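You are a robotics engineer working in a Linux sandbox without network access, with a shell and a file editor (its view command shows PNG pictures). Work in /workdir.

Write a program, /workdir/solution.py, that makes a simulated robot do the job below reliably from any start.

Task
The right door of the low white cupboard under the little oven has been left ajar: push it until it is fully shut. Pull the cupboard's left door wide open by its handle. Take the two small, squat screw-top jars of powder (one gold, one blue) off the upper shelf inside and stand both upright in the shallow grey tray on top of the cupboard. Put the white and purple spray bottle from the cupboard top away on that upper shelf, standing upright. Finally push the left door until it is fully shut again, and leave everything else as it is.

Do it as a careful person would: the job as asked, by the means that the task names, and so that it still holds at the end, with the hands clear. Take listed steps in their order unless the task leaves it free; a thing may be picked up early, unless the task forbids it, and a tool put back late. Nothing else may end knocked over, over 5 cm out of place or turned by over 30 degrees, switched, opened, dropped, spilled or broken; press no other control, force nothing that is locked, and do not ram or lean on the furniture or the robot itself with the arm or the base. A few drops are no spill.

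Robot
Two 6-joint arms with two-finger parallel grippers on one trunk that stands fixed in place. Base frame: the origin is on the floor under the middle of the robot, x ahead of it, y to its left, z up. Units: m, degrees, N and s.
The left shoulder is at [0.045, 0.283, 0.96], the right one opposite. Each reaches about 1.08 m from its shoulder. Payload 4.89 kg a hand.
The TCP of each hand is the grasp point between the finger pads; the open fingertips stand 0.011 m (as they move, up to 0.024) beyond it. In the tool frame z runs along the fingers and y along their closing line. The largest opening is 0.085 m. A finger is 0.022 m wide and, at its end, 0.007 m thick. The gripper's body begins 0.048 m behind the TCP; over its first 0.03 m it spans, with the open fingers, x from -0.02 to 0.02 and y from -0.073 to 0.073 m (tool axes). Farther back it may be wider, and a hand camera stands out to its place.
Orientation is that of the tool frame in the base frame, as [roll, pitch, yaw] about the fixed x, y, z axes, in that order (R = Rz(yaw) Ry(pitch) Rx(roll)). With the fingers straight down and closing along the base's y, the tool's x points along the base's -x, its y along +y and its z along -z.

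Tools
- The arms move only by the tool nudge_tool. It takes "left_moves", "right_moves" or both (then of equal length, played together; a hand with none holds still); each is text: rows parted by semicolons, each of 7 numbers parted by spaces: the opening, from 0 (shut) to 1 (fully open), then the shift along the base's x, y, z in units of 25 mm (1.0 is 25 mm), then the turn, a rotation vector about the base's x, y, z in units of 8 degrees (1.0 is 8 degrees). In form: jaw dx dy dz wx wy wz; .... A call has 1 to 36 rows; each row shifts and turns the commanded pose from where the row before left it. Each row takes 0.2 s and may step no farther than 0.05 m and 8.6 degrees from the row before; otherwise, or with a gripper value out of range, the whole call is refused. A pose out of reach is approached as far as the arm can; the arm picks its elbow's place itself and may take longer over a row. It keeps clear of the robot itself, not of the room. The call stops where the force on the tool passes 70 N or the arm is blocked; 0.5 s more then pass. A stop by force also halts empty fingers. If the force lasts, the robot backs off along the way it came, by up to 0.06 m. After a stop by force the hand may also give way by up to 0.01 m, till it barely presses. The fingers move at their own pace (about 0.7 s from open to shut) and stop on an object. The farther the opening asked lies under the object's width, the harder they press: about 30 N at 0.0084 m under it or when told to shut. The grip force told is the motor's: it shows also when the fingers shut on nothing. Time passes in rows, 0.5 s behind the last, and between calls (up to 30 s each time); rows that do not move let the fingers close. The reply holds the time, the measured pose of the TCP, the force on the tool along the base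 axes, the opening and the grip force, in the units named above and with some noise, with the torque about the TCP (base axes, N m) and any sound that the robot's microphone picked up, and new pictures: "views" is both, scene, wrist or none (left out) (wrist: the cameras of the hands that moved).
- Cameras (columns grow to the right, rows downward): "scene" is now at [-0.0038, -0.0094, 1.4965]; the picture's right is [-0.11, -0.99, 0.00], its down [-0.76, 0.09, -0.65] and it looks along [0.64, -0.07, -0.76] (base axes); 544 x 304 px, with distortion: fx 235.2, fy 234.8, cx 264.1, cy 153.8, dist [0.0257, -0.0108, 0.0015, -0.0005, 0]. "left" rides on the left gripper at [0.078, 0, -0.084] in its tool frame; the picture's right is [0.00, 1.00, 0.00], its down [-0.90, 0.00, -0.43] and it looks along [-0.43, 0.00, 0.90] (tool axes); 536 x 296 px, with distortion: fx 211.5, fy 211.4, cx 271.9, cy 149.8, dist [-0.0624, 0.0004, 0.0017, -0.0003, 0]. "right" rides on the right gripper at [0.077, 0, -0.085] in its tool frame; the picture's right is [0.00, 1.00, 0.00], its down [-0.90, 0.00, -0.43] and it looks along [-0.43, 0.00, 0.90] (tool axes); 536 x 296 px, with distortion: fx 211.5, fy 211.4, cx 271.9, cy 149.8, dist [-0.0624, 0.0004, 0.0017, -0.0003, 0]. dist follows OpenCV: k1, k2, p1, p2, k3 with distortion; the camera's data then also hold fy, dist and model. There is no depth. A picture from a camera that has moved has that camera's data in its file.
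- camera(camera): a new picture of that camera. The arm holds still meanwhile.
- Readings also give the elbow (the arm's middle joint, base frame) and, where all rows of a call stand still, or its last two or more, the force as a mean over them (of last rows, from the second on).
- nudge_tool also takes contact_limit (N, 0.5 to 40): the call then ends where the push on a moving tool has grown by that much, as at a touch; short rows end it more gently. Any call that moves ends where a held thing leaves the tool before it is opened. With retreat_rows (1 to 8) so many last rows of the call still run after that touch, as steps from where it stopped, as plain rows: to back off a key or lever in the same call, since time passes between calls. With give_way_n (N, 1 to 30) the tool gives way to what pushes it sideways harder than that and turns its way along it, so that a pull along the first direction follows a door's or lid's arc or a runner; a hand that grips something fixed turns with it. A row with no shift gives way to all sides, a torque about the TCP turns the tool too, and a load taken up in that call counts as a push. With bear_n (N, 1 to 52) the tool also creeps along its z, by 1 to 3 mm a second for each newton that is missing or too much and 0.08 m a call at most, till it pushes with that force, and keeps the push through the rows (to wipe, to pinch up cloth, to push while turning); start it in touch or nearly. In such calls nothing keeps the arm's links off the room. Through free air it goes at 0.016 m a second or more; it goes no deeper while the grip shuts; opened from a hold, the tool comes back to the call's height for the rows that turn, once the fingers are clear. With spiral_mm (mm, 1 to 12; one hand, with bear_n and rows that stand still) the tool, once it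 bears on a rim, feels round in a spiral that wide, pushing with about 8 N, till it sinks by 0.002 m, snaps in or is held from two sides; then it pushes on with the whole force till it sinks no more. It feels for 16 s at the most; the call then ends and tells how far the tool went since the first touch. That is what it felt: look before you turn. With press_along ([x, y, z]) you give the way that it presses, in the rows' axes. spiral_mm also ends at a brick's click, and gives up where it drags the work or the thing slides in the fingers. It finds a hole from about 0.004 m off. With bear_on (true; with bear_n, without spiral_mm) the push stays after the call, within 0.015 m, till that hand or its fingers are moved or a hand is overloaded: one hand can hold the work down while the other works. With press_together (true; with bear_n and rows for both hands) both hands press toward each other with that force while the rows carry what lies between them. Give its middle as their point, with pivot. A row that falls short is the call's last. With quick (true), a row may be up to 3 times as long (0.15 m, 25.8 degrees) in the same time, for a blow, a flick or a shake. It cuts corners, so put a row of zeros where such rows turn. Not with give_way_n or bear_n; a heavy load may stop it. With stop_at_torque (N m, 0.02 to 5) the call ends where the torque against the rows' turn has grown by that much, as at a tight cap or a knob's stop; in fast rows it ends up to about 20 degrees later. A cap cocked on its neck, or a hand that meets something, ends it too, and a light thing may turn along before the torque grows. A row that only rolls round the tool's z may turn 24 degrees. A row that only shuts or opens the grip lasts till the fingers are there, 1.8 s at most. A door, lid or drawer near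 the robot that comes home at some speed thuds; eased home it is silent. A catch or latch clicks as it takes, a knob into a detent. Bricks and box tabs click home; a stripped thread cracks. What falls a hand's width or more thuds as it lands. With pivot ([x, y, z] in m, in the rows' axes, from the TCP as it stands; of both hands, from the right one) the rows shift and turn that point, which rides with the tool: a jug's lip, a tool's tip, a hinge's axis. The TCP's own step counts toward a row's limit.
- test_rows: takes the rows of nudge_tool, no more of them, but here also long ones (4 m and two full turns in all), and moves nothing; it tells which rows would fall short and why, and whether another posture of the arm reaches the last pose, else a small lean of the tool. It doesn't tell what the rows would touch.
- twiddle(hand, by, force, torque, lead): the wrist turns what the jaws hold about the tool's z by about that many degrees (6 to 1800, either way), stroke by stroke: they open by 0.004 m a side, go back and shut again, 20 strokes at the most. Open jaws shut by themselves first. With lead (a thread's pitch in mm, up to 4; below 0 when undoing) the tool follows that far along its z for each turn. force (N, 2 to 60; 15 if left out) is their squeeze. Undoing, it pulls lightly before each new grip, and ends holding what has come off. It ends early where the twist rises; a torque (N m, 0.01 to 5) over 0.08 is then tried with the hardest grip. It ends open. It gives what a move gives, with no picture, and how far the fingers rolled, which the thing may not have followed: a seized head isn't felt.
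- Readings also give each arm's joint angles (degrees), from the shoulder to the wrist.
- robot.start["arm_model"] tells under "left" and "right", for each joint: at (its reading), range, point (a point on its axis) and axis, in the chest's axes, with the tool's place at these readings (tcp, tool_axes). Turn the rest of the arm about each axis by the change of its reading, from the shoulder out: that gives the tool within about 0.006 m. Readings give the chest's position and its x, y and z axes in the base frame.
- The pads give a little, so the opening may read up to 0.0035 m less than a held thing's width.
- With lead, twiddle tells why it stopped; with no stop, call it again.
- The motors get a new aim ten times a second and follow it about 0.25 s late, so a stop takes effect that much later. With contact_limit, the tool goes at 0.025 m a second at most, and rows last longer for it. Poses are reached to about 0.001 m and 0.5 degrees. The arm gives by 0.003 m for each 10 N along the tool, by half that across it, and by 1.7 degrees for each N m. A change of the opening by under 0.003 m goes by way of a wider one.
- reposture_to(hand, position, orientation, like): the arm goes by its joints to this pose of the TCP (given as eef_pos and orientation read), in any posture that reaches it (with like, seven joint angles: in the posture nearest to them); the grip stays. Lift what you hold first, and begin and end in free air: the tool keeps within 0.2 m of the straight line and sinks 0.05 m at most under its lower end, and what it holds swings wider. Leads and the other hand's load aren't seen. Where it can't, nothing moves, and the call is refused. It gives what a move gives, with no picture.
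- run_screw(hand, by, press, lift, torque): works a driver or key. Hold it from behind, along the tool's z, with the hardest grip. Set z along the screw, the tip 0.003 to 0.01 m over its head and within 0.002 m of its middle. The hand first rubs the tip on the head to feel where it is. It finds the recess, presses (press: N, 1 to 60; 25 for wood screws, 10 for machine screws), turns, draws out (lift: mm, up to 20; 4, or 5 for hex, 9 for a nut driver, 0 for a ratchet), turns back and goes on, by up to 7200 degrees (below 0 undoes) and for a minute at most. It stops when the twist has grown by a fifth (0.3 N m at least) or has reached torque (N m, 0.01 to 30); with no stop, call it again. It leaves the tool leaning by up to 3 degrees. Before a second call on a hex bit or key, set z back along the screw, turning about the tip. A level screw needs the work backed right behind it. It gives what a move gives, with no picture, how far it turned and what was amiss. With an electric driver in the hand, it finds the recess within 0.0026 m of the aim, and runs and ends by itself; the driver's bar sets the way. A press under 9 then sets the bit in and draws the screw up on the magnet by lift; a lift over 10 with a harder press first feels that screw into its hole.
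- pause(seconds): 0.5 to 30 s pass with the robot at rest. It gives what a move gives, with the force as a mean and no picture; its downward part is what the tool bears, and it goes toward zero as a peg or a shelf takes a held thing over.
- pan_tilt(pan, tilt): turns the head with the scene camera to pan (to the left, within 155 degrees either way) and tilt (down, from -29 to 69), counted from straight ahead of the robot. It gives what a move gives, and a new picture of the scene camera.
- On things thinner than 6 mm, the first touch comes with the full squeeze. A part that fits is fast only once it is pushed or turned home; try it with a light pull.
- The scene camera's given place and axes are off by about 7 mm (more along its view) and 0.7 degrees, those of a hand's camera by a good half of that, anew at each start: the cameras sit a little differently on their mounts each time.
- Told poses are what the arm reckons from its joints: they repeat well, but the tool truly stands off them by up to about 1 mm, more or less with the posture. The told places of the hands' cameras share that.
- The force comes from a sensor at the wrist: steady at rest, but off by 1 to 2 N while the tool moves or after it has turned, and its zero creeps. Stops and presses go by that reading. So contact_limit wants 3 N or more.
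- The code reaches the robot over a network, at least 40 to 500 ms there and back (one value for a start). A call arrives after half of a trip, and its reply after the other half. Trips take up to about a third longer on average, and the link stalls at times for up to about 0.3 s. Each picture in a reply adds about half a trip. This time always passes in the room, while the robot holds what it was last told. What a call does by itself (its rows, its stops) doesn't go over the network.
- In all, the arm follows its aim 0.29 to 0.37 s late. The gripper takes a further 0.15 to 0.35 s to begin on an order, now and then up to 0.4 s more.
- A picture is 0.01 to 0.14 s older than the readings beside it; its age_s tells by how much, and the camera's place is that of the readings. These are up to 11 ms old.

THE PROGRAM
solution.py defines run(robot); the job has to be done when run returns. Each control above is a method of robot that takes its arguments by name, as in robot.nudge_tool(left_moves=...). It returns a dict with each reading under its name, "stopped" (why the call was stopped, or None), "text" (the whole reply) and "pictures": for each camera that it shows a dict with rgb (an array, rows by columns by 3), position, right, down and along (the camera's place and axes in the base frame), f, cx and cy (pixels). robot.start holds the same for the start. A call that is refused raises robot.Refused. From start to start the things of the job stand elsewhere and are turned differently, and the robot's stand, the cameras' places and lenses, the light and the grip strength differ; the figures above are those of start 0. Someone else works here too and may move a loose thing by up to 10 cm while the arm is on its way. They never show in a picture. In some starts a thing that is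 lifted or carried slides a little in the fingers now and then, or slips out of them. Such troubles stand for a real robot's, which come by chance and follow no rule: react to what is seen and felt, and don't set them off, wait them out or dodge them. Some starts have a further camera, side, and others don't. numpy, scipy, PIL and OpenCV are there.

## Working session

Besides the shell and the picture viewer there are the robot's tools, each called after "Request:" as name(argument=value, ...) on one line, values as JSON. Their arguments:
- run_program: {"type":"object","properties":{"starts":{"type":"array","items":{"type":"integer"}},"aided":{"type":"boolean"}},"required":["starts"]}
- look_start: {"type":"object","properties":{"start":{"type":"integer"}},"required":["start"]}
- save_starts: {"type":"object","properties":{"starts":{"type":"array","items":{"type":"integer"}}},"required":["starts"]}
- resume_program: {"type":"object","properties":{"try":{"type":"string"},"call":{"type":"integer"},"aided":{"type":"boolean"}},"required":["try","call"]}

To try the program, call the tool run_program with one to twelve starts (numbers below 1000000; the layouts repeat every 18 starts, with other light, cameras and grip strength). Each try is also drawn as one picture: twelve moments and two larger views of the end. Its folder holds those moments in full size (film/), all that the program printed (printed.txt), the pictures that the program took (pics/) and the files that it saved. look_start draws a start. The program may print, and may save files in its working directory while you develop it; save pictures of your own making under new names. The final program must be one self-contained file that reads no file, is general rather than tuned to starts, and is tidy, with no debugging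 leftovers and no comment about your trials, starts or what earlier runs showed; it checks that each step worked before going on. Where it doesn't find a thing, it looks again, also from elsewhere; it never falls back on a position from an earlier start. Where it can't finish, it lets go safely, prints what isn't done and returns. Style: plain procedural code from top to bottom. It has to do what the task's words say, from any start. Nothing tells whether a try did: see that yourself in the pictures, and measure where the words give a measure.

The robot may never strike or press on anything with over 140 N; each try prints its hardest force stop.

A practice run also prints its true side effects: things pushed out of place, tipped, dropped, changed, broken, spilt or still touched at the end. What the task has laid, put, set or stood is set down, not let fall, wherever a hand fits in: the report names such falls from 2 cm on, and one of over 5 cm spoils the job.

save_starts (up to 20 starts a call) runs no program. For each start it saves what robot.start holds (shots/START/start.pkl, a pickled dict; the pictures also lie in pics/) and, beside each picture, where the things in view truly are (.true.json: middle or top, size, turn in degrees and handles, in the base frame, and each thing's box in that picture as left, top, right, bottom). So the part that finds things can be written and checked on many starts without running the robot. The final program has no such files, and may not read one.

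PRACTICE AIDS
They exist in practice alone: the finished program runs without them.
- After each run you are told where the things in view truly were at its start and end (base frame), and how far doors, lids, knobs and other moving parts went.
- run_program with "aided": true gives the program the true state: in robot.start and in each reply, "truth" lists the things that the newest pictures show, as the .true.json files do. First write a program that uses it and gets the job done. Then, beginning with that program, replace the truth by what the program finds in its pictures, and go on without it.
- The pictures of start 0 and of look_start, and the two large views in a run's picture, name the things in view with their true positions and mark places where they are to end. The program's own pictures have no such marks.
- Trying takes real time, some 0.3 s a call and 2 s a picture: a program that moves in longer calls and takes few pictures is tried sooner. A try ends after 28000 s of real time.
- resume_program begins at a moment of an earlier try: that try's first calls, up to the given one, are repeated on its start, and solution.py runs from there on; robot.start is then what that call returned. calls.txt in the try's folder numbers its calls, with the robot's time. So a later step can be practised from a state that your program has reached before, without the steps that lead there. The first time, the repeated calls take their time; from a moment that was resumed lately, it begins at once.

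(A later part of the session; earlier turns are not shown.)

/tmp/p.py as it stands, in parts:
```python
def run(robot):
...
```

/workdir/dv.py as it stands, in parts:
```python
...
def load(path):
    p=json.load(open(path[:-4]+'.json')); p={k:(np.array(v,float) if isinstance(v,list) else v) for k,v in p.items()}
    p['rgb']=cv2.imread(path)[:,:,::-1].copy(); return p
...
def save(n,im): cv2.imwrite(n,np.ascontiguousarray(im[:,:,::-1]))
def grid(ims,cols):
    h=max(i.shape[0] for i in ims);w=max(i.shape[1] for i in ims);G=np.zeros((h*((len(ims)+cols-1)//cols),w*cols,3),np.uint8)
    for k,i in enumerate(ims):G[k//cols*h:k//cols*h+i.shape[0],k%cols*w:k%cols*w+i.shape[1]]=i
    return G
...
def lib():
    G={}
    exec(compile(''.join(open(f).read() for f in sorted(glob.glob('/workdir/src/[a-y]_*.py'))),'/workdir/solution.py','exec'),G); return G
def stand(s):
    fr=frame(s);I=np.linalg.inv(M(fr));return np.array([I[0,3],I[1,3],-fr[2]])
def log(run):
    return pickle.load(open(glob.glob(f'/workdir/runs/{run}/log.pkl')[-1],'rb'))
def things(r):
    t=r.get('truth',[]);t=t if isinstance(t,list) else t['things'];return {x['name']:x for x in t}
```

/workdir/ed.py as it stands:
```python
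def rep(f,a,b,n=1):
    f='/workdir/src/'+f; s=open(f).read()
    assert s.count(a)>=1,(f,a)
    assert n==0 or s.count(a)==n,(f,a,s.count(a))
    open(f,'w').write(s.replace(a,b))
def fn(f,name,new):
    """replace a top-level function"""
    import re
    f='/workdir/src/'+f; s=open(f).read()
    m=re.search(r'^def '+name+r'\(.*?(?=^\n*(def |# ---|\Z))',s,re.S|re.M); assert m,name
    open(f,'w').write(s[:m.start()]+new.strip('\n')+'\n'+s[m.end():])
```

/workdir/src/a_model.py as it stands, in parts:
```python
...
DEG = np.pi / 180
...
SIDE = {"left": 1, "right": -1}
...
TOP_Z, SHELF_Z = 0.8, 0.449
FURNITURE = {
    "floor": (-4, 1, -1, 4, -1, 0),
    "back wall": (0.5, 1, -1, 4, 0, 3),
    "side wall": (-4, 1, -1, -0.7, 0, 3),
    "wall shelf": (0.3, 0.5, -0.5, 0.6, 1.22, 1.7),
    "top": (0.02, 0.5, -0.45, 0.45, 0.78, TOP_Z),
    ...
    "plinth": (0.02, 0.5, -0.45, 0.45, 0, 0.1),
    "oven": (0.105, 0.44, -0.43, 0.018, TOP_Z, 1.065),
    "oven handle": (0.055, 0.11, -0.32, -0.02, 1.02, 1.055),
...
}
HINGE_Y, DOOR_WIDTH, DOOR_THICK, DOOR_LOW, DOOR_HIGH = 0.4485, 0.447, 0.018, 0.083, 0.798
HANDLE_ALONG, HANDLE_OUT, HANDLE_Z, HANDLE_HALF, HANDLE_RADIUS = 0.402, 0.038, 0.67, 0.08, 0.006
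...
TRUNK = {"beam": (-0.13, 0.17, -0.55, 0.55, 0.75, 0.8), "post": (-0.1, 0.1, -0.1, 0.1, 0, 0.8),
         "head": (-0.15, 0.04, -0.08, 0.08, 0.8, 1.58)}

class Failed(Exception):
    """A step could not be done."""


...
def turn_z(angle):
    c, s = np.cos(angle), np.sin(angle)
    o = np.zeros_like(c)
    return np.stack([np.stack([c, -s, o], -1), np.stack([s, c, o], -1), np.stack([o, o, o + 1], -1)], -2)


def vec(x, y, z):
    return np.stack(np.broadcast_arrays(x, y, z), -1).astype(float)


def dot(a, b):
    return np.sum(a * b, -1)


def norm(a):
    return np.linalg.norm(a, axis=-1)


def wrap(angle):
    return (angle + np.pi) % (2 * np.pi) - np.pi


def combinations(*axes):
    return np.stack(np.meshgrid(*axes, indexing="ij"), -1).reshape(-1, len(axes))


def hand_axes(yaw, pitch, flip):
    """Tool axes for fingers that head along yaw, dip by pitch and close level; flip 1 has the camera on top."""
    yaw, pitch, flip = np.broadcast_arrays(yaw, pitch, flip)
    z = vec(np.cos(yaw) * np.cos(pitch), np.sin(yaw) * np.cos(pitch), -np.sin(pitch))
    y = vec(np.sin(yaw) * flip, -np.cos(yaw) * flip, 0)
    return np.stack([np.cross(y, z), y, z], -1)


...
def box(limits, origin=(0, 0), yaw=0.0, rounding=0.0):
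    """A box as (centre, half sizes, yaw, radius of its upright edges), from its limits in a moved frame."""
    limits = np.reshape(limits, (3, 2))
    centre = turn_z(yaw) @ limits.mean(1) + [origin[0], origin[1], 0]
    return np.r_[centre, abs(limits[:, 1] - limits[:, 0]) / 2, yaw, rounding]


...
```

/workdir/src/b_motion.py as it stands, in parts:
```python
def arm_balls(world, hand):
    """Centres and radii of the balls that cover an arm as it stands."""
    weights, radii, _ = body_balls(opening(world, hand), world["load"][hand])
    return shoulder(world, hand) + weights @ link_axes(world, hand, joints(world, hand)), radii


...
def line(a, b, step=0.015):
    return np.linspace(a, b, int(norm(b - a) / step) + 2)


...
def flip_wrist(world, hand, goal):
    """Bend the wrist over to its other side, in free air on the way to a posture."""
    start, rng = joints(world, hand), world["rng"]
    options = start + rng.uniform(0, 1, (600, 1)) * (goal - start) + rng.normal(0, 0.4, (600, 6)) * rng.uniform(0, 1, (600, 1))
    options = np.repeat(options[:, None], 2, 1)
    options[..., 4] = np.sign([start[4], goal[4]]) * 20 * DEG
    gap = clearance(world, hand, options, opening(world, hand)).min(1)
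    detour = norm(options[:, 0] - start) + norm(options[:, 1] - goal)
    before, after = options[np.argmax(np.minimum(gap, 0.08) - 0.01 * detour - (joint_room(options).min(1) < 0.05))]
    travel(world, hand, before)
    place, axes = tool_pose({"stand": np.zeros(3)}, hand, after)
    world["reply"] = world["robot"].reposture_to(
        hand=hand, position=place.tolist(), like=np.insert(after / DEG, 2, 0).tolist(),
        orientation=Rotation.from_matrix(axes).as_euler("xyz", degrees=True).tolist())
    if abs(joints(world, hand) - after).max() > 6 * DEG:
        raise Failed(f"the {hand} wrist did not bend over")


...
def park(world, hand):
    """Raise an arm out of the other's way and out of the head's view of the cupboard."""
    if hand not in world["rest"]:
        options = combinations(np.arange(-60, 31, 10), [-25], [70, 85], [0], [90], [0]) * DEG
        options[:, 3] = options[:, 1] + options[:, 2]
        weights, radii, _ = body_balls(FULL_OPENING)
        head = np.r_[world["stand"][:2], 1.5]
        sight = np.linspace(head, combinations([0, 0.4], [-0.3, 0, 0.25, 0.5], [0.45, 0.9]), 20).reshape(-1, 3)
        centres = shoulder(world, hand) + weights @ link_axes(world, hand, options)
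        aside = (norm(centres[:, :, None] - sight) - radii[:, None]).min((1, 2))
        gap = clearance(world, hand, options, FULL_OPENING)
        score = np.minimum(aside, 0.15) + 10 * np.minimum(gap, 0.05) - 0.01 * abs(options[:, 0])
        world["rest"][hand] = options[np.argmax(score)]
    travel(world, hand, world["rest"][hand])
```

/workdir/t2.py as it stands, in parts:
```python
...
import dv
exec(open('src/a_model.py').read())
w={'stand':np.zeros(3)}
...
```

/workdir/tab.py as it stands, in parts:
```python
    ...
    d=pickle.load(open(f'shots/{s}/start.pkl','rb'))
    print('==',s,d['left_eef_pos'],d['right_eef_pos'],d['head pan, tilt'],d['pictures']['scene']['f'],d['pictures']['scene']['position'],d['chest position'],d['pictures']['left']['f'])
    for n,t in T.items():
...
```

View /workdir/v/a.png

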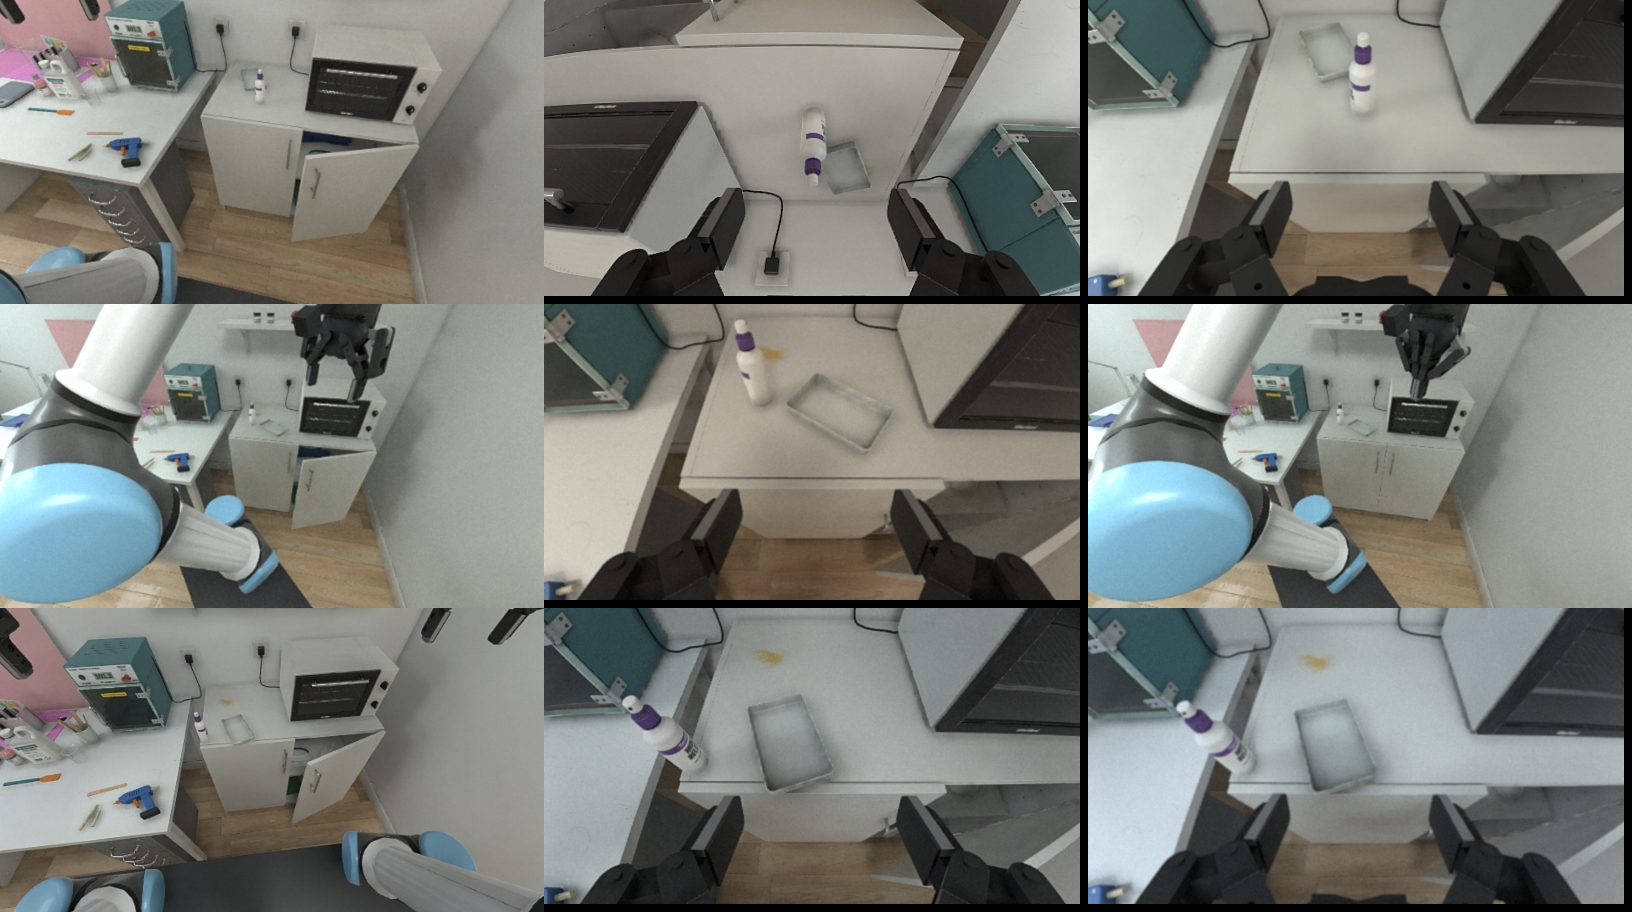

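```bash
cd /workdir && cat > src/c_pictures.py <<'E'


# ---------------------------------------------------------------- pictures

def make_view(world, camera, picture):
    """A picture with its colours evened out, the ray of each pixel, and the pixels that no arm covers."""
    lens = np.array([[picture["f"], 0, picture["cx"]], [0, picture.get("fy", picture["f"]), picture["cy"]], [0, 0, 1]])
    view = {"camera": camera, "lens": lens, "dist": np.array(picture.get("dist", np.zeros(5)), float),
            "place": np.array(picture["position"]), "axes": np.stack([picture[k] for k in ("right", "down", "along")], 1)}
    rgb = cv2.GaussianBlur(np.asarray(picture["rgb"], np.float32), (0, 0), 0.6) + 1
    pixels = np.indices(rgb.shape[:2], float)[::-1].transpose(1, 2, 0).reshape(-1, 1, 2)
    flat = cv2.undistortPointsIter(pixels, lens, view["dist"], None, None, (cv2.TERM_CRITERIA_COUNT, 20, 0))
    view["rays"] = unit(vec(flat[:, 0, 0], flat[:, 0, 1], 1)).reshape(rgb.shape).astype(np.float32)
    place, axes = camera_pose(world, view)
    covered = np.zeros(rgb.shape[:2], bool)
    for hand in SIDE:
        for centre, radius in zip(*arm_balls(world, hand)):
            centre, radius = (centre - place) @ axes, min(radius + 0.003, 0.065)
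            if norm(centre) > radius + 0.02:
                covered |= view["rays"] @ centre.astype(np.float32) > np.sqrt(dot(centre, centre) - radius ** 2)
    neutral = rgb[(rgb.max(2) < 1.45 * rgb.min(2)) & (rgb[..., 1] >= np.median(rgb[..., 1]))]
    view["rgb"], view["free"] = rgb / (np.median(neutral, 0) if len(neutral) else 160), ~covered
    return view


def look(world, camera):
    return make_view(world, camera, world["robot"].camera(camera=camera)["pictures"][camera])


def turn_head(world, pan, tilt):
    world["reply"] = world["robot"].pan_tilt(pan=float(np.clip(pan, -150, 150)), tilt=float(np.clip(tilt, -25, 68)))
    return make_view(world, "scene", world["reply"]["pictures"]["scene"])


def head_look(world, target=(0.0, 0.1, 0.6)):
    x, y, yaw = world["stand"]
    sight = (np.array(target) - [x, y, HEAD_Z]) @ turn_z(yaw)
    return turn_head(world, np.arctan2(sight[1], sight[0]) / DEG, np.arctan2(-sight[2], norm(sight[:2])) / DEG)


def camera_pose(world, view):
    """Place and axes (right, down, along) of the camera, allowing for how it sits on its mount."""
    (x, y, yaw), mount = world["stand"], world["mount"][view["camera"]]
    axes = turn_z(yaw) @ view["axes"]
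    return turn_z(yaw) @ view["place"] + [x, y, 0] + axes @ mount[:3], axes @ Rotation.from_rotvec(mount[3:]).as_matrix()


def project(world, view, points):
    """Pixels of points; those behind the camera or far off to a side come out at (-9, -9)."""
    place, axes = camera_pose(world, view)
    x, y, z = np.moveaxis((points - place) @ axes, -1, 0)
    ahead = x * x + y * y < 3.5 * z * abs(z)
    x, y = x / np.where(ahead, z, 1), y / np.where(ahead, z, 1)
    k1, k2, p1, p2, k3 = view["dist"]
    r = x * x + y * y
    spread = 1 + r * (k1 + r * (k2 + r * k3)) + 2 * (p1 * y + p2 * x)
    pixels = np.stack([x * spread + p2 * r, y * spread + p1 * r], -1) * view["lens"].diagonal()[:2] + view["lens"][:2, 2]
    return np.where(ahead[..., None], pixels, -9.0)


def sample(image, pixels):
    return ndimage.map_coordinates(image, [pixels[..., 1], pixels[..., 0]], order=0 if image.dtype == bool else 1)


def ray_depth(origin, rays, b):
    """How far along the rays a box begins; infinite where they miss it."""
    origin, rays = (origin - b[:3]) @ turn_z(b[6]), rays @ turn_z(b[6]) + 1e-12
    near, far = 0, np.inf
    for axis in range(3):
        middle, half = -origin[axis] / rays[..., axis], b[3 + axis] / abs(rays[..., axis])
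        near, far = np.maximum(near, middle - half), np.minimum(far, middle + half)
    return np.where(near < far, near, np.inf)


def in_sight(world, view, points, things=None):
    """Which points are in the picture with neither an arm nor a solid thing before them."""
    place = camera_pose(world, view)[0]
    rays, depth = unit(points - place), norm(points - place)
    seen = sample(view["free"], project(world, view, points))
    for name, thing in (world["things"] if things is None else things).items():
        if name not in AIRY:
            seen &= ray_depth(place, rays, thing) > depth - 0.012
    return seen


def across_edges(world, view, points, along):
    """Pixels of points on edges that run along the given way, and the picture's direction across them."""
    pixels = project(world, view, points)
    return pixels, unit(project(world, view, points + 0.001 * unit(along)) - pixels)[..., ::-1] * [1, -1]


def best_fit(score_of, candidates, steps, rounds=4):
    """The best of the candidates after a finer and finer search round the good ones, and its score."""
    around = combinations(*[(-step, 0, step) for step in steps])
    for finer in range(1, rounds + 1):
        good = candidates[np.argsort(-score_of(candidates))[:12]]
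        candidates = np.unique((good[:, None] + around / 2 ** finer).reshape(-1, len(steps)).round(6), axis=0)
    scores = score_of(candidates)
    return candidates[np.argmax(scores)], scores.max()


# ---------------------------------------------------------------- where the robot stands

def guess_stand(world, views):
    """The stand from which wood, dark and pale surfaces would lie as in the head's pictures, and how well they do."""
    step = 1.5 * DEG
    dips, turns = np.meshgrid(np.arange(10 * DEG, 68 * DEG, step), np.arange(240) * step, indexing="ij")
    rays = hand_axes(turns, dips, 1)[..., 2]
    ahead = np.cos(turns[0]) > 0
    base = {**world, "stand": np.zeros(3)}
    shown = np.zeros((3,) + dips.shape)
    for view in views:
        red, green, blue = view["rgb"].transpose(2, 0, 1)
        wood = (red > 1.3 * blue) & (green > 1.1 * blue)
        pixels = project(base, view, view["place"] + rays)
        free = sample(view["free"], pixels) & (ray_depth(view["place"], rays, box(TRUNK["beam"])) == np.inf)
        shown[:, free] = [sample(kind, pixels[free]) for kind in (wood, ~wood & (red < 0.45), ~wood & (red >= 0.45))]
    shown /= np.sqrt(shown.sum((1, 2), keepdims=True) + 100)
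    spectrum = np.conj(np.fft.rfft(shown / shown.sum()))
    kinds = np.array([kind for kind, _ in SURFACES])

    def matches(place):
        depths = np.array([ray_depth(np.r_[place, HEAD_Z], rays[:, ahead], box(limits)) for _, limits in SURFACES])
        expected = np.full(shown.shape, 0.3)
        expected[:, :, ahead] = kinds[depths.argmin(0)] == np.arange(3)[:, None, None]
        return np.fft.irfft((np.fft.rfft(expected) * spectrum).sum((0, 1)))

    place, score = best_fit(lambda places: np.array([matches(place).max() for place in places]),
                            combinations(np.arange(-1.3, -0.45, 0.08), np.arange(-0.4, 0.9, 0.08)), (0.08, 0.08), 2)
    yaw = wrap(np.argmax(matches(place)) * step)
    return np.r_[place - (turn_z(yaw) @ views[0]["place"])[:2], yaw], score


def find_edges(world, view, reach):
    """Points on the furniture's edges, where the picture shows them within reach pixels, and the way across."""
    place = camera_pose(world, view)[0]
    offsets = np.arange(-reach - 3, reach + 3.1, 0.25)
    found = []
    for start, end, paler, seen_from, door in EDGES:
        if dot(place - start, seen_from) < 0 or any(view["angle"][name] > 0 for name in door):
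            continue
        points = line(np.array(start), np.array(end), 0.02)
        points = points[in_sight(world, view, points, view["things"])]
        pixels, across = across_edges(world, view, points, np.subtract(end, start))
        spots = pixels[:, None, None] + (offsets[:, None] + 1j * np.arange(-2, 3))[..., None].view(float) @ np.stack(
            [across, across[:, ::-1] * [1, -1]], 1)[:, None]
        profile = sample(view["rgb"][..., 1:].mean(2), spots).mean(2)
        if any(paler):
            side = np.sign(dot(project(world, view, points + 0.002 * np.array(paler)) - pixels, across))
            strength = ndimage.gaussian_filter1d(profile, 2, order=1) * side[:, None] * 4
        else:
            strength = ndimage.gaussian_filter1d(profile, 3, order=2) * 24
        peak = np.argmax(strength * np.exp(-(offsets / reach) ** 2 / 2), 1)
        peak = np.argmax(strength * (abs(np.arange(len(offsets)) - peak[:, None]) <= 4), 1)
        good = (strength[np.arange(len(peak)), peak] > 0.025) & (abs(offsets[peak]) <= reach)
        good &= sample(view["free"], spots).all((1, 2))
        found.append(np.c_[points, pixels + offsets[peak, None] * across, across][good])
    return np.split(np.vstack(found), [3, 5], 1)


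def fit_stand(world, view, reaches=(4, 2)):
    """Add a picture to those from which the stand and the cameras' mounts are fitted; tell how many edge points fit."""
    def adopt(values):
        world["stand"] = values[:3]
        world["mount"] = {name: part * MOUNT_PLAY[name] for name, part in zip(MOUNT_PLAY, values[3:].reshape(-1, 6))}

    def misses(values):
        adopt(values)
        off = np.concatenate([dot(project(world, each, points) - pixels, across)
                              for each, (points, pixels, across) in zip(world["views"], edges)])
        return np.r_[values[3:], (values[:3] - first[:3]) / 0.1, off / (1 + (off / 0.7) ** 2) ** 0.35]

    world["views"].append({**view, "angle": dict(world["angle"]), "things": dict(world["things"])})
    first = values = np.concatenate([world["stand"]] + [world["mount"][name] / MOUNT_PLAY[name] for name in MOUNT_PLAY])
    for reach in reaches:
        edges = [find_edges(world, each, reach) for each in world["views"]]
        values = least_squares(misses, values, x_scale="jac").x
        adopt(values)
    points, pixels, across = edges[-1]
    return np.sum(abs(dot(project(world, view, points) - pixels, across)) < 1)
E
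python3 - <<'E'
from ed import *
rep('a_model.py','''HINGE_Y, DOOR_WIDTH''','''AIRY = ("wall shelf", "goggles", "gloves", "oven handle", "oven dials", "plug", "glue gun", "desk things", "degasser",
        "left handle", "right handle", "loose stuff")
# What shows as wood (0), dark (1) or pale (2).
SURFACES = [(0, FURNITURE["floor"]), (2, FURNITURE["back wall"]), (2, FURNITURE["side wall"]), (2, FURNITURE["desk"]),
            (2, (0, 0.5, -0.45, 0.45, 0.05, TOP_Z)), (2, FURNITURE["oven"]), (1, FURNITURE["oven door"]),
            (1, (-0.3, 0.3, 0.62, 1.05, 0, 0.68)), (1, (0.17, 0.45, 0.64, 0.94, 0.75, 1.1))]
# Straight edges: both ends, the way to the paler side (none for a dark joint), the side that they show from,
# and the doors that have to be shut for it.
EDGES = [
    ((0.019, 0.02, 0.799), (0.019, 0.43, 0.799), (0, 0, 0), (0, 0, 1), ["left"]),
    ((0.019, -0.02, 0.799), (0.019, -0.43, 0.799), (0, 0, 0), (0, 0, 1), ["right"]),
    ((0, 0, 0.1), (0, 0, 0.78), (0, 0, 0), (-1, 0, 0), ["left", "right"]),
    ((0, 0.03, 0.083), (0, 0.43, 0.083), (0, 0, 1), (-1, 0, 0), ["left"]),
    ((0, -0.03, 0.083), (0, -0.43, 0.083), (0, 0, 1), (-1, 0, 0), ["right"]),
    ((0, 0.4485, 0.1), (0, 0.4485, 0.78), (0, -1, 0), (0, -1, 0), ["left"]),
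    ((0.03, 0.45, TOP_Z), (0.48, 0.45, TOP_Z), (0, -1, 0), (0, 0, 1), []),
    ((-0.33, 0.55, 0.75), (0.43, 0.55, 0.75), (0, 1, 0), (0, 0, 1), []),
    ((-0.35, 0.57, 0.75), (-0.35, 1.2, 0.75), (1, 0, 0), (0, 0, 1), []),
    ((0.102, 0, 0.825), (0.102, -0.32, 0.825), (0, 0, -1), (-1, 0, 0), []),
    ((0.118, 0, 1.06), (0.118, -0.32, 1.06), (1, 0, 0), (0, 0, 1), []),
    ((0.118, 0.012, 0.84), (0.118, 0.012, 1.045), (1, 0, 0), (0, 1, 0), []),
    ((0.102, 0.012, 0.84), (0.102, 0.012, 1.045), (0, 1, 0), (0, -1, 0), []),
    ((0.102, -0.35, 0.84), (0.102, -0.35, 1.045), (0, -1, 0), (0, 1, 0), []),
]
HINGE_Y, DOOR_WIDTH''')
rep('a_model.py','''    "oven": (0.105, 0.44, -0.43, 0.018, TOP_Z, 1.065),''','''    "oven": (0.12, 0.44, -0.43, 0.017, TOP_Z, 1.062),
    "oven door": (0.102, 0.12, -0.35, 0.012, 0.825, 1.06),''')
rep('a_model.py','''

class Failed''','''
# The cameras, and how far each may sit off its told pose: three shifts and three turns.
HEAD_Z = 1.5
MOUNT_PLAY = {name: share * np.array([0.004, 0.004, 0.008, 0.4 * DEG, 0.4 * DEG, 0.4 * DEG])
              for name, share in (("scene", 1), ("left", 0.6), ("right", 0.6))}


class Failed''')
rep('a_model.py','''def wrap(''','''def unit(a):
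    return a / (norm(a)[..., None] + 1e-12)


def wrap(''')
rep('b_motion.py','np.r_[world["stand"][:2], 1.5]','np.r_[world["stand"][:2], HEAD_Z]')
E
cat >> dv.py <<'E'
def world(G,s,reply):
    w={'stand':stand(s),'reply':reply,'things':{n:G['box'](l) for n,l in G['FURNITURE'].items()},'angle':{},'load':{'left':(),'right':()},'rng':np.random.default_rng(0),'mount':{c:np.zeros(6) for c in('scene','left','right','side')},'views':[],'items':[],'rest':{}}
    G['note_door'](w,'left',0.);G['note_door'](w,'right',np.radians(20));return w
def views(G,run):
    """yield (index, caller, world, view, truth) for each logged picture, with the true stand and door angles"""
    L=log(run);s=int(run.split('start')[1]);w=world(G,s,L[0][2]);T={}
    for i,(n,k,r,nm) in enumerate(L):
        if 'left_joint angles' in r: w['reply']=r
        T.update(things(r))
        for d in('left','right'):
            if d+' cupboard door' in T: a=T[d+' cupboard door']['now'];G['note_door'](w,d,np.radians(a)*(a>.3))
        for c,p in (r.get('pictures') or {}).items(): yield i,nm,w,G['make_view'](w,c,p),T
def room(s,c):
    st=stand(s);a,b=np.cos(st[2]),np.sin(st[2]);return np.array([a*c[0]-b*c[1]+st[0],b*c[0]+a*c[1]+st[1],c[2]])
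def show(v,sc=1): return cv2.resize(np.clip(v['rgb']*170,0,255).astype(np.uint8),None,fx=sc,fy=sc,interpolation=cv2.INTER_CUBIC)
E
cat > t5.py <<'E'
from dv import *
import dv,time
G=lib();globals().update(G)
ims=[]
for run in('005_start1','004_start2','005_start12','005_start3','005_start16'):
    for i,nm,w,v,T in views(G,run):
        if i==0: continue
        if i>20: break
        if v['camera']=='scene':
            t=time.time();st,sc=guess_stand(w,[v]);print(run,i,st-w['stand'],round(sc,3),round(time.time()-t,1))
        im=show(v);im[~v['free']]//=2;im[~v['free'],2]+=90
        P,U,N=find_edges(w,v,6)
        for u in U: cv2.circle(im,tuple(np.round(u).astype(int)),1,(255,0,0),-1)
        ims.append(im)
save('v/a.png',grid(ims[:6],3))
for s in range(18):
    d=pickle.load(open(f'shots/{s}/start.pkl','rb'));w=world(G,s,d);st,sc=guess_stand(w,[make_view(w,'scene',d['pictures']['scene'])]);print(s,(st-w['stand']).round(2),round(sc,2),end=' | ')
E
python3 t5.py
```

```text
005_start1 3 [-0.0258 -0.0173  0.0262] 0.861 0.4Traceback (most recent call last):
  File "/workdir/t5.py", line 12, in <module>
    P,U,N=find_edges(w,v,6)
          ~~~~~~~~~~^^^^^^^
  File "/workdir/solution.py", line 622, in find_edges
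    def rate_picks(world, grip, item):
    
  File "/workdir/solution.py", line 622, in <genexpr>
    def rate_picks(world, grip, item):
    
KeyError: 'angle'
```

```bash
cd /workdir && python3 - <<'E'
from ed import *
rep('c_pictures.py','''    world["views"].append({**view, "angle": dict(world["angle"]), "things": dict(world["things"])})''','''    world["views"].append({**view, "angle": dict(world["angle"]), "things": dict(world["things"])})''')
import re
s=open('dv.py').read()
s=s.replace("""    exec(compile(''.join(open(f).read() for f in sorted(glob.glob('/workdir/src/[a-y]_*.py'))),'/workdir/solution.py','exec'),G); return G""","""    t=''.join(open(f).read() for f in sorted(glob.glob('/workdir/src/[a-y]_*.py')));open('/tmp/lib.py','w').write(t)
    exec(compile(t,'/tmp/lib.py','exec'),G); return G""")
open('dv.py','w').write(s)
E
sed -i "s/find_edges(w,v,6)/find_edges(w,dict(v,angle=w['angle'],things=w['things']),6)/" t5.py; python3 t5.py
```

```text
005_start1 3 [-0.0258 -0.0173  0.0262] 0.861 0.4
005_start1 18 [-0.0258 -0.0173  0.0262] 0.881 0.4
004_start2 3 [ 0.0013  0.0258 -0.0262] 0.897 0.4
004_start2 14 [ 0.0013  0.0257 -0.0262] 0.92 0.4
005_start12 3 [-0.0113 -0.021   0.0262] 0.859 0.4
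005_start3 3 [-0.0439 -0.0286  0.0262] 0.842 0.4
005_start3 18 [-0.0431  0.0113  0.    ] 0.868 0.4
005_start16 3 [-0.0037 -0.0168  0.0262] 0.858 0.4
005_start16 19 [-0.0037 -0.0169  0.0262] 0.878 0.4
0 [-0.01 -0.02  0.  ] 0.87 | 1 [-0.03  0.01  0.  ] 0.89 | 2 [ 0.02 -0.    0.  ] 0.94 | 3 [-0.05 -0.01  0.03] 0.73 | 4 [ 0.   -0.05  0.05] 0.84 | 5 [-0.   -0.03  0.03] 0.87 | 6 [ 0.   -0.05  0.05] 0.86 | 7 [-0.01 -0.01  0.03] 0.83 | 8 [-0.02 -0.03  0.03] 0.86 | 9 [-0.02 -0.02  0.  ] 0.86 | 10 [-0.01  0.    0.  ] 0.8 | 11 [-0.02 -0.02  0.03] 0.85 | 12 [-0.01 -0.02  0.03] 0.82 | 13 [ 0.01 -0.02  0.  ] 0.86 | 14 [ 0.01  0.02 -0.03] 0.88 | 15 [-0.   -0.01  0.  ] 0.91 | 16 [-0.01 -0.06  0.05] 0.83 | 17 [-0.01 -0.02  0.03] 0.87 | 
```

View /workdir/v/a.png

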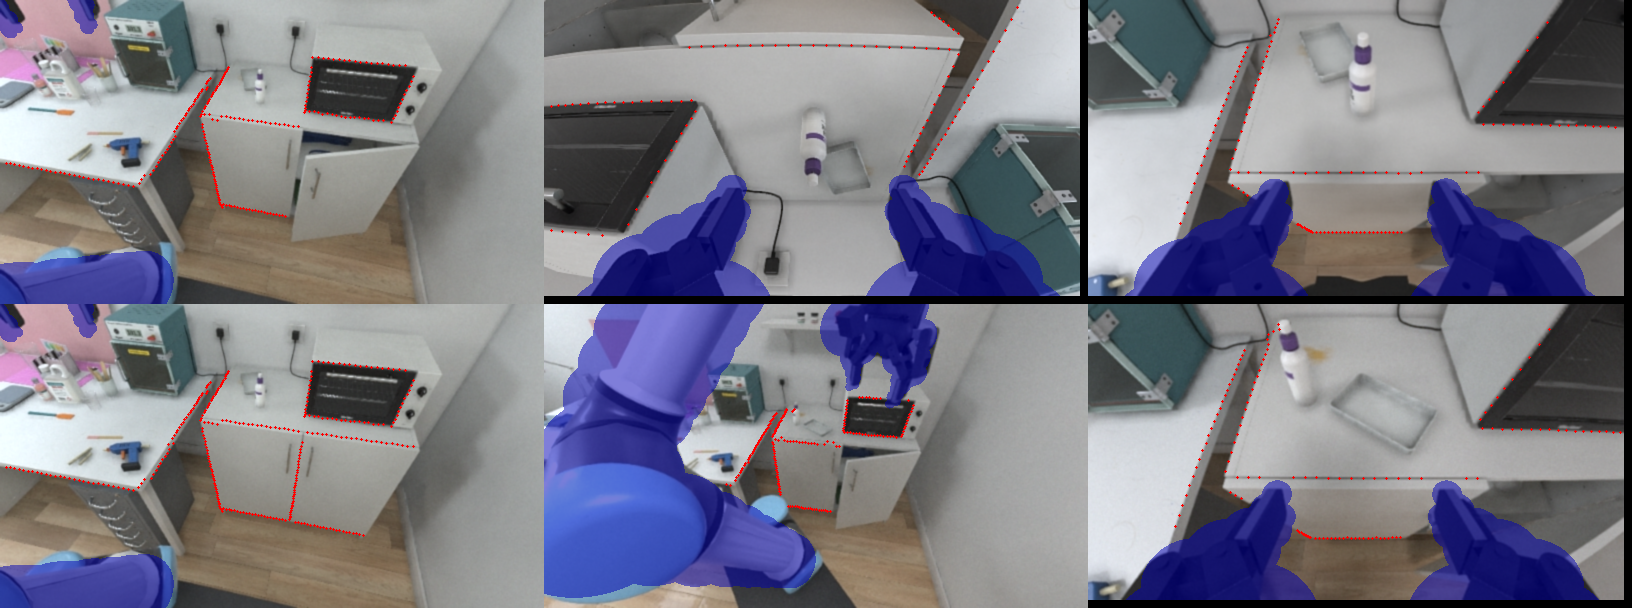

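```bash
cd /workdir && cat > cal.py <<'E'
from dv import *
import dv,time,sys
G=lib();globals().update(G)
V=[]
def keep(w,v,s):
    v=dict(v,angle=dict(w['angle']),things=dict(w['things']));del v['rays'];v['rgb']=v['rgb'].astype(np.float16)
    V.append((s,w['stand'].copy(),v))
for s in range(18):
    d=pickle.load(open(f'shots/{s}/start.pkl','rb'));w=world(G,s,d)
    for c,p in d['pictures'].items(): keep(w,make_view(w,c,p),s)
for run in sys.argv[1:]:
    for i,nm,w,v,T in views(G,run):
        if i>0: keep(w,v,int(run.split('start')[1]))
keys=sorted({(s,v['camera']) for s,_,v in V});E0=list(EDGES);nE=len(E0)
play=lambda c:MOUNT_PLAY.get(c,MOUNT_PLAY['scene'])
x=np.zeros(len(keys)*6+nE*3)
for reach in (8,5,3,3,2,2):
    rows=[];off=x[-nE*3:].reshape(-1,3)*.01
    H=np.eye(len(x));g=-x.copy();stat=[[] for e in E0]
    for s,st,v in V:
        v=dict(v,rgb=v['rgb'].astype(np.float32));c=v['camera'];k=keys.index((s,c))*6;m=x[k:k+6]*play(c);w={'stand':st,'mount':{c:m}}
        for j,e in enumerate(E0):
            G['EDGES']=[(e[0]+off[j],e[1]+off[j])+e[2:]]
            try: P,U,N=find_edges(w,v,reach*(1 if c in('scene','side') else 1.5))
            except ValueError: continue
            if len(P)<3: continue
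            r=dot(project(w,v,P)-U,N)
            J=[(dot(project({'stand':st,'mount':{c:m+d*play(c)*.01}},v,P)-U,N)-r)/.01 for d in np.eye(6)]+[(dot(project(w,v,P+d*1e-4)-U,N)-r)/.01 for d in np.eye(3)]
            J=np.array(J).T;wt=1/(1+(r/(reach/3))**2)*min(1,12/len(P))*2;idx=np.r_[k:k+6,len(keys)*6+j*3:len(keys)*6+j*3+3]
            H[np.ix_(idx,idx)]+=J.T@(J*wt[:,None]);g[idx]-=J.T@(r*wt);stat[j].append((c in('left','right'),np.median(r),np.median(abs(r-np.median(r)))))
    x+=np.linalg.solve(H,g)
off=x[-nE*3:].reshape(-1,3)*.01
for j,e in enumerate(E0):
    a=np.array(stat[j]);h=a[:,0]>0
    print(j,e[0],(e[0]+off[j]).round(4),'head',(~h).sum(),np.percentile(abs(a[~h,1]),[50,90]).round(2),'hand',h.sum(),np.percentile(np.r_[abs(a[h,1]),0],[50,90]).round(2))
for c in('scene','left','right'):
    M=np.array([x[i*6:i*6+6]*play(c) for i,k in enumerate(keys) if k[1]==c and (c=='scene' or k[0] in(1,2,3,12,16))])*[1e3,1e3,1e3,57.3,57.3,57.3]
    print(c,M.mean(0).round(2),M.std(0).round(2))
    if c!='scene': print(M.round(2))
E
time python3 cal.py 005_start1 004_start2 005_start12 005_start3 005_start16
```

```text
0 (0.019, 0.02, 0.799) [0.0173 0.02   0.8011] head 44 [0.25 0.5 ] hand 44 [0.   0.25]
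1 (0.019, -0.02, 0.799) [ 0.0177 -0.02    0.8006] head 24 [0.   0.12] hand 12 [0.25 0.25]
2 (0, 0, 0.1) [-0.0051  0.0013  0.1   ] head 8 [0.12 0.25] hand 0 [0. 0.]
3 (0, 0.03, 0.083) [-0.0013  0.03    0.0876] head 43 [0.   0.25] hand 43 [0.   0.25]
4 (0, -0.03, 0.083) [-0.0038 -0.03    0.0919] head 24 [0.   0.21] hand 2 [0.25 0.25]
5 (0, 0.4485, 0.1) [-0.0007  0.4476  0.1   ] head 36 [0.   0.25] hand 42 [0.   0.25]
6 (0.03, 0.45, 0.8) [0.0297 0.4499 0.8008] head 57 [0.   0.25] hand 63 [0.   0.25]
7 (-0.33, 0.55, 0.75) [-0.3302  0.5502  0.7508] head 59 [0.   0.25] hand 60 [0.  0.5]
8 (-0.35, 0.57, 0.75) [-0.3525  0.57    0.7342] head 56 [0.25 0.75] hand 4 [0.  0.3]
9 (0.102, 0, 0.825) [0.1036 0.     0.8242] head 60 [0.   0.25] hand 49 [0.  0.5]
10 (0.118, 0, 1.06) [0.114  0.     1.0581] head 57 [0.   0.25] hand 2 [0.5 0.5]
11 (0.118, 0.012, 0.84) [0.1167 0.0043 0.8401] head 2 [0.19 0.24] hand 23 [0.25 0.96]
12 (0.102, 0.012, 0.84) [0.1029 0.0052 0.84  ] head 14 [0.   0.17] hand 10 [0.   0.25]
13 (0.102, -0.35, 0.84) [ 0.1052 -0.3507  0.84  ] head 52 [0.   0.25] hand 1 [0. 0.]
scene [ 0.8   0.12  1.33 -0.15  0.07 -0.19] [2.77 3.88 7.18 0.32 0.26 0.31]
left [-0.21  0.81  2.26 -0.18  0.17 -0.19] [1.77 1.48 4.44 0.16 0.18 0.1 ]
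[[ 0.94 -1.47 -5.42 -0.29  0.04 -0.29]
 [-0.52  0.63  1.03 -0.33  0.27 -0.07]
 [ 0.97  3.01  2.69  0.12 -0.   -0.07]
 [-3.54  0.3   5.46 -0.23  0.47 -0.29]
 [ 1.12  1.6   7.54 -0.18  0.05 -0.22]]
right [ 0.44  0.63 -7.08 -0.16  0.13 -0.2 ] [0.8  1.87 6.35 0.26 0.13 0.26]
[[ -0.56   2.4   -9.34  -0.19   0.19  -0.01]
 [  0.63   2.92 -12.11  -0.31   0.27   0.19]
 [ -0.43  -2.25   5.28   0.01   0.04  -0.22]
 [  1.09   0.23  -7.98   0.23  -0.07  -0.42]
 [  1.45  -0.13 -11.25  -0.53   0.23  -0.53]]
real	0m53.344s
user	0m53.174s
sys	0m0.356s
```

```bash
cd /workdir && python3 - <<'E'
s=open('cal.py').read()
s=s.replace("play=lambda c:MOUNT_PLAY.get(c,MOUNT_PLAY['scene'])","""play=lambda c:np.r_[MOUNT_PLAY.get(c,MOUNT_PLAY['scene'])*[1,1,1.5,1,1,1],.01]
_p=project
def project(w,v,P):
    m=w['mount'][v['camera']];K=v['lens'].copy();K[0,0]*=1+m[6];K[1,1]*=1+m[6]
    return _p(w,dict(v,lens=K),P)
_c=camera_pose
G['camera_pose']=lambda w,v:_c({'stand':w['stand'],'mount':{v['camera']:w['mount'][v['camera']][:6]}},v)
G['project']=project""").replace('*6','*7').replace('+6','+7').replace('eye(6)','eye(7)').replace('57.3]','57.3,100]')
open('/tmp/cal7.py','w').write(s)
E
PYTHONPATH=. python3 /tmp/cal7.py 005_start1 004_start2 005_start12 005_start3 005_start16
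```

```text
Traceback (most recent call last):
  File "/tmp/cal7.py", line 1, in <module>
    from dv import *
  File "/workdir/dv.py", line 2, in <module>
    import json,glob,pickle,numpy as np,cv2
ModuleNotFoundError: No module named 'cv2'
```

```bash
cd /workdir && cp /tmp/cal7.py . && python3 cal7.py 005_start1 004_start2 005_start12 005_start3 005_start16
```

```text
0 (0.019, 0.02, 0.799) [0.0174 0.02   0.8008] head 44 [0.25 0.5 ] hand 44 [0.   0.25]
1 (0.019, -0.02, 0.799) [ 0.0177 -0.02    0.8005] head 24 [0.   0.12] hand 12 [0.25 0.45]
2 (0, 0, 0.1) [-0.0031  0.0006  0.1   ] head 8 [0. 0.] hand 0 [0. 0.]
3 (0, 0.03, 0.083) [-0.001   0.03    0.0858] head 43 [0.   0.25] hand 43 [0.   0.25]
4 (0, -0.03, 0.083) [-0.0019 -0.03    0.0865] head 24 [0.   0.25] hand 2 [0.25 0.25]
5 (0, 0.4485, 0.1) [-0.0009  0.4475  0.1   ] head 36 [0.   0.25] hand 42 [0.   0.25]
6 (0.03, 0.45, 0.8) [0.03   0.4497 0.8011] head 57 [0.   0.25] hand 63 [0.   0.25]
7 (-0.33, 0.55, 0.75) [-0.3302  0.5499  0.751 ] head 59 [0.   0.25] hand 60 [0.  0.5]
8 (-0.35, 0.57, 0.75) [-0.3524  0.57    0.7351] head 56 [0.25 0.62] hand 4 [0.  0.3]
9 (0.102, 0, 0.825) [0.1036 0.     0.8241] head 60 [0.   0.25] hand 49 [0.   0.27]
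10 (0.118, 0, 1.06) [0.1142 0.0001 1.0579] head 57 [0.   0.25] hand 2 [0.25 0.45]
11 (0.118, 0.012, 0.84) [0.1165 0.0043 0.8402] head 2 [0.19 0.24] hand 29 [0.25 1.  ]
12 (0.102, 0.012, 0.84) [0.1023 0.0051 0.84  ] head 14 [0.   0.09] hand 10 [0.   0.25]
13 (0.102, -0.35, 0.84) [ 0.1053 -0.3511  0.84  ] head 51 [0.   0.25] hand 1 [0. 0.]
scene [ 1.   -0.17  0.22 -0.16  0.07 -0.2   0.1 ] [3.27 3.47 8.13 0.35 0.26 0.3  0.62]
left [-0.1   0.9   1.83 -0.17  0.15 -0.18  0.16] [1.64 1.58 4.67 0.18 0.16 0.09 0.35]
[[ 0.89 -1.41 -6.53 -0.27  0.06 -0.28  0.34]
 [-0.52  0.61 -0.04 -0.35  0.26 -0.09  0.24]
 [ 0.59  3.36  5.29  0.16  0.03 -0.07 -0.51]
 [-3.07  0.3   4.67 -0.24  0.42 -0.27  0.23]
 [ 1.61  1.66  5.79 -0.16  0.01 -0.19  0.51]]
right [ 0.52  0.73 -5.31 -0.16  0.05 -0.18 -0.51] [0.39 1.91 6.41 0.27 0.12 0.28 0.31]
[[  0.58   2.73  -5.7   -0.15   0.1    0.02  -0.73]
 [  0.13   2.9  -12.24  -0.38  -0.01   0.24  -0.84]
 [  0.26  -2.22   6.75   0.04  -0.03  -0.24  -0.36]
 [  1.23   0.26  -8.18   0.23  -0.07  -0.41   0.03]
 [  0.4   -0.01  -7.17  -0.53   0.26  -0.53  -0.64]]
```

```bash
cd /workdir && rm cal7.py && python3 - <<'E'
from ed import *
import re
s=open('src/a_model.py').read()
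s=re.sub(r'EDGES = \[.*?\n\]\n','''EDGES = [
    ((0.018, 0.02, TOP_Z), (0.018, 0.43, TOP_Z), (0, 0, 0), (0, 0, 1), ["left"]),
    ((0.018, -0.02, TOP_Z), (0.018, -0.43, TOP_Z), (0, 0, 0), (0, 0, 1), ["right"]),
    ((0, 0, 0.1), (0, 0, 0.78), (0, 0, 0), (-1, 0, 0), ["left", "right"]),
    ((0, 0.03, 0.084), (0, 0.43, 0.084), (0, 0, 1), (-1, 0, 0), ["left"]),
    ((0, -0.03, 0.084), (0, -0.43, 0.084), (0, 0, 1), (-1, 0, 0), ["right"]),
    ((0, 0.448, 0.1), (0, 0.448, 0.78), (0, -1, 0), (0, -1, 0), ["left"]),
    ((0.03, 0.45, TOP_Z), (0.48, 0.45, TOP_Z), (0, -1, 0), (0, -1, 0), []),
    ((-0.33, 0.55, 0.75), (0.43, 0.55, 0.75), (0, 1, 0), (0, 0, 1), []),
    ((-0.352, 0.57, 0.734), (-0.352, 1.2, 0.734), (1, 0, 0), (0, 0, 1), []),
    ((0.104, -0.01, 0.823), (0.104, -0.33, 0.823), (0, 0, -1), (-1, 0, 0), []),
    ((0.115, -0.01, 1.057), (0.115, -0.33, 1.057), (1, 0, 0), (0, 0, 1), []),
    ((0.116, 0.005, 0.84), (0.116, 0.005, 1.045), (1, 0, 0), (0.2, 1, 0), []),
    ((0.104, 0.005, 0.84), (0.104, 0.005, 1.045), (0, 1, 0), (0, -1, 0), []),
    ((0.104, -0.35, 0.84), (0.104, -0.35, 1.045), (0, -1, 0), (0, 1, 0), []),
]
''',s,flags=re.S)
s=s.replace('"oven door": (0.102, 0.12, -0.35, 0.012, 0.825, 1.06)','"oven door": (0.102, 0.12, -0.35, 0.006, 0.823, 1.058)').replace("[0.004, 0.004, 0.008,","[0.004, 0.004, 0.011,")
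open('src/a_model.py','w').write(s)
from dv import *
G=lib();ims=[]
for i,nm,w,v,T in views(G,'005_start1'):
    if i in(34,38,44,47,56,63,66,71,76,90,109,118): ims.append(show(v))
save('v/a.png',grid(ims,3))
E
```

```text
(no output)
```

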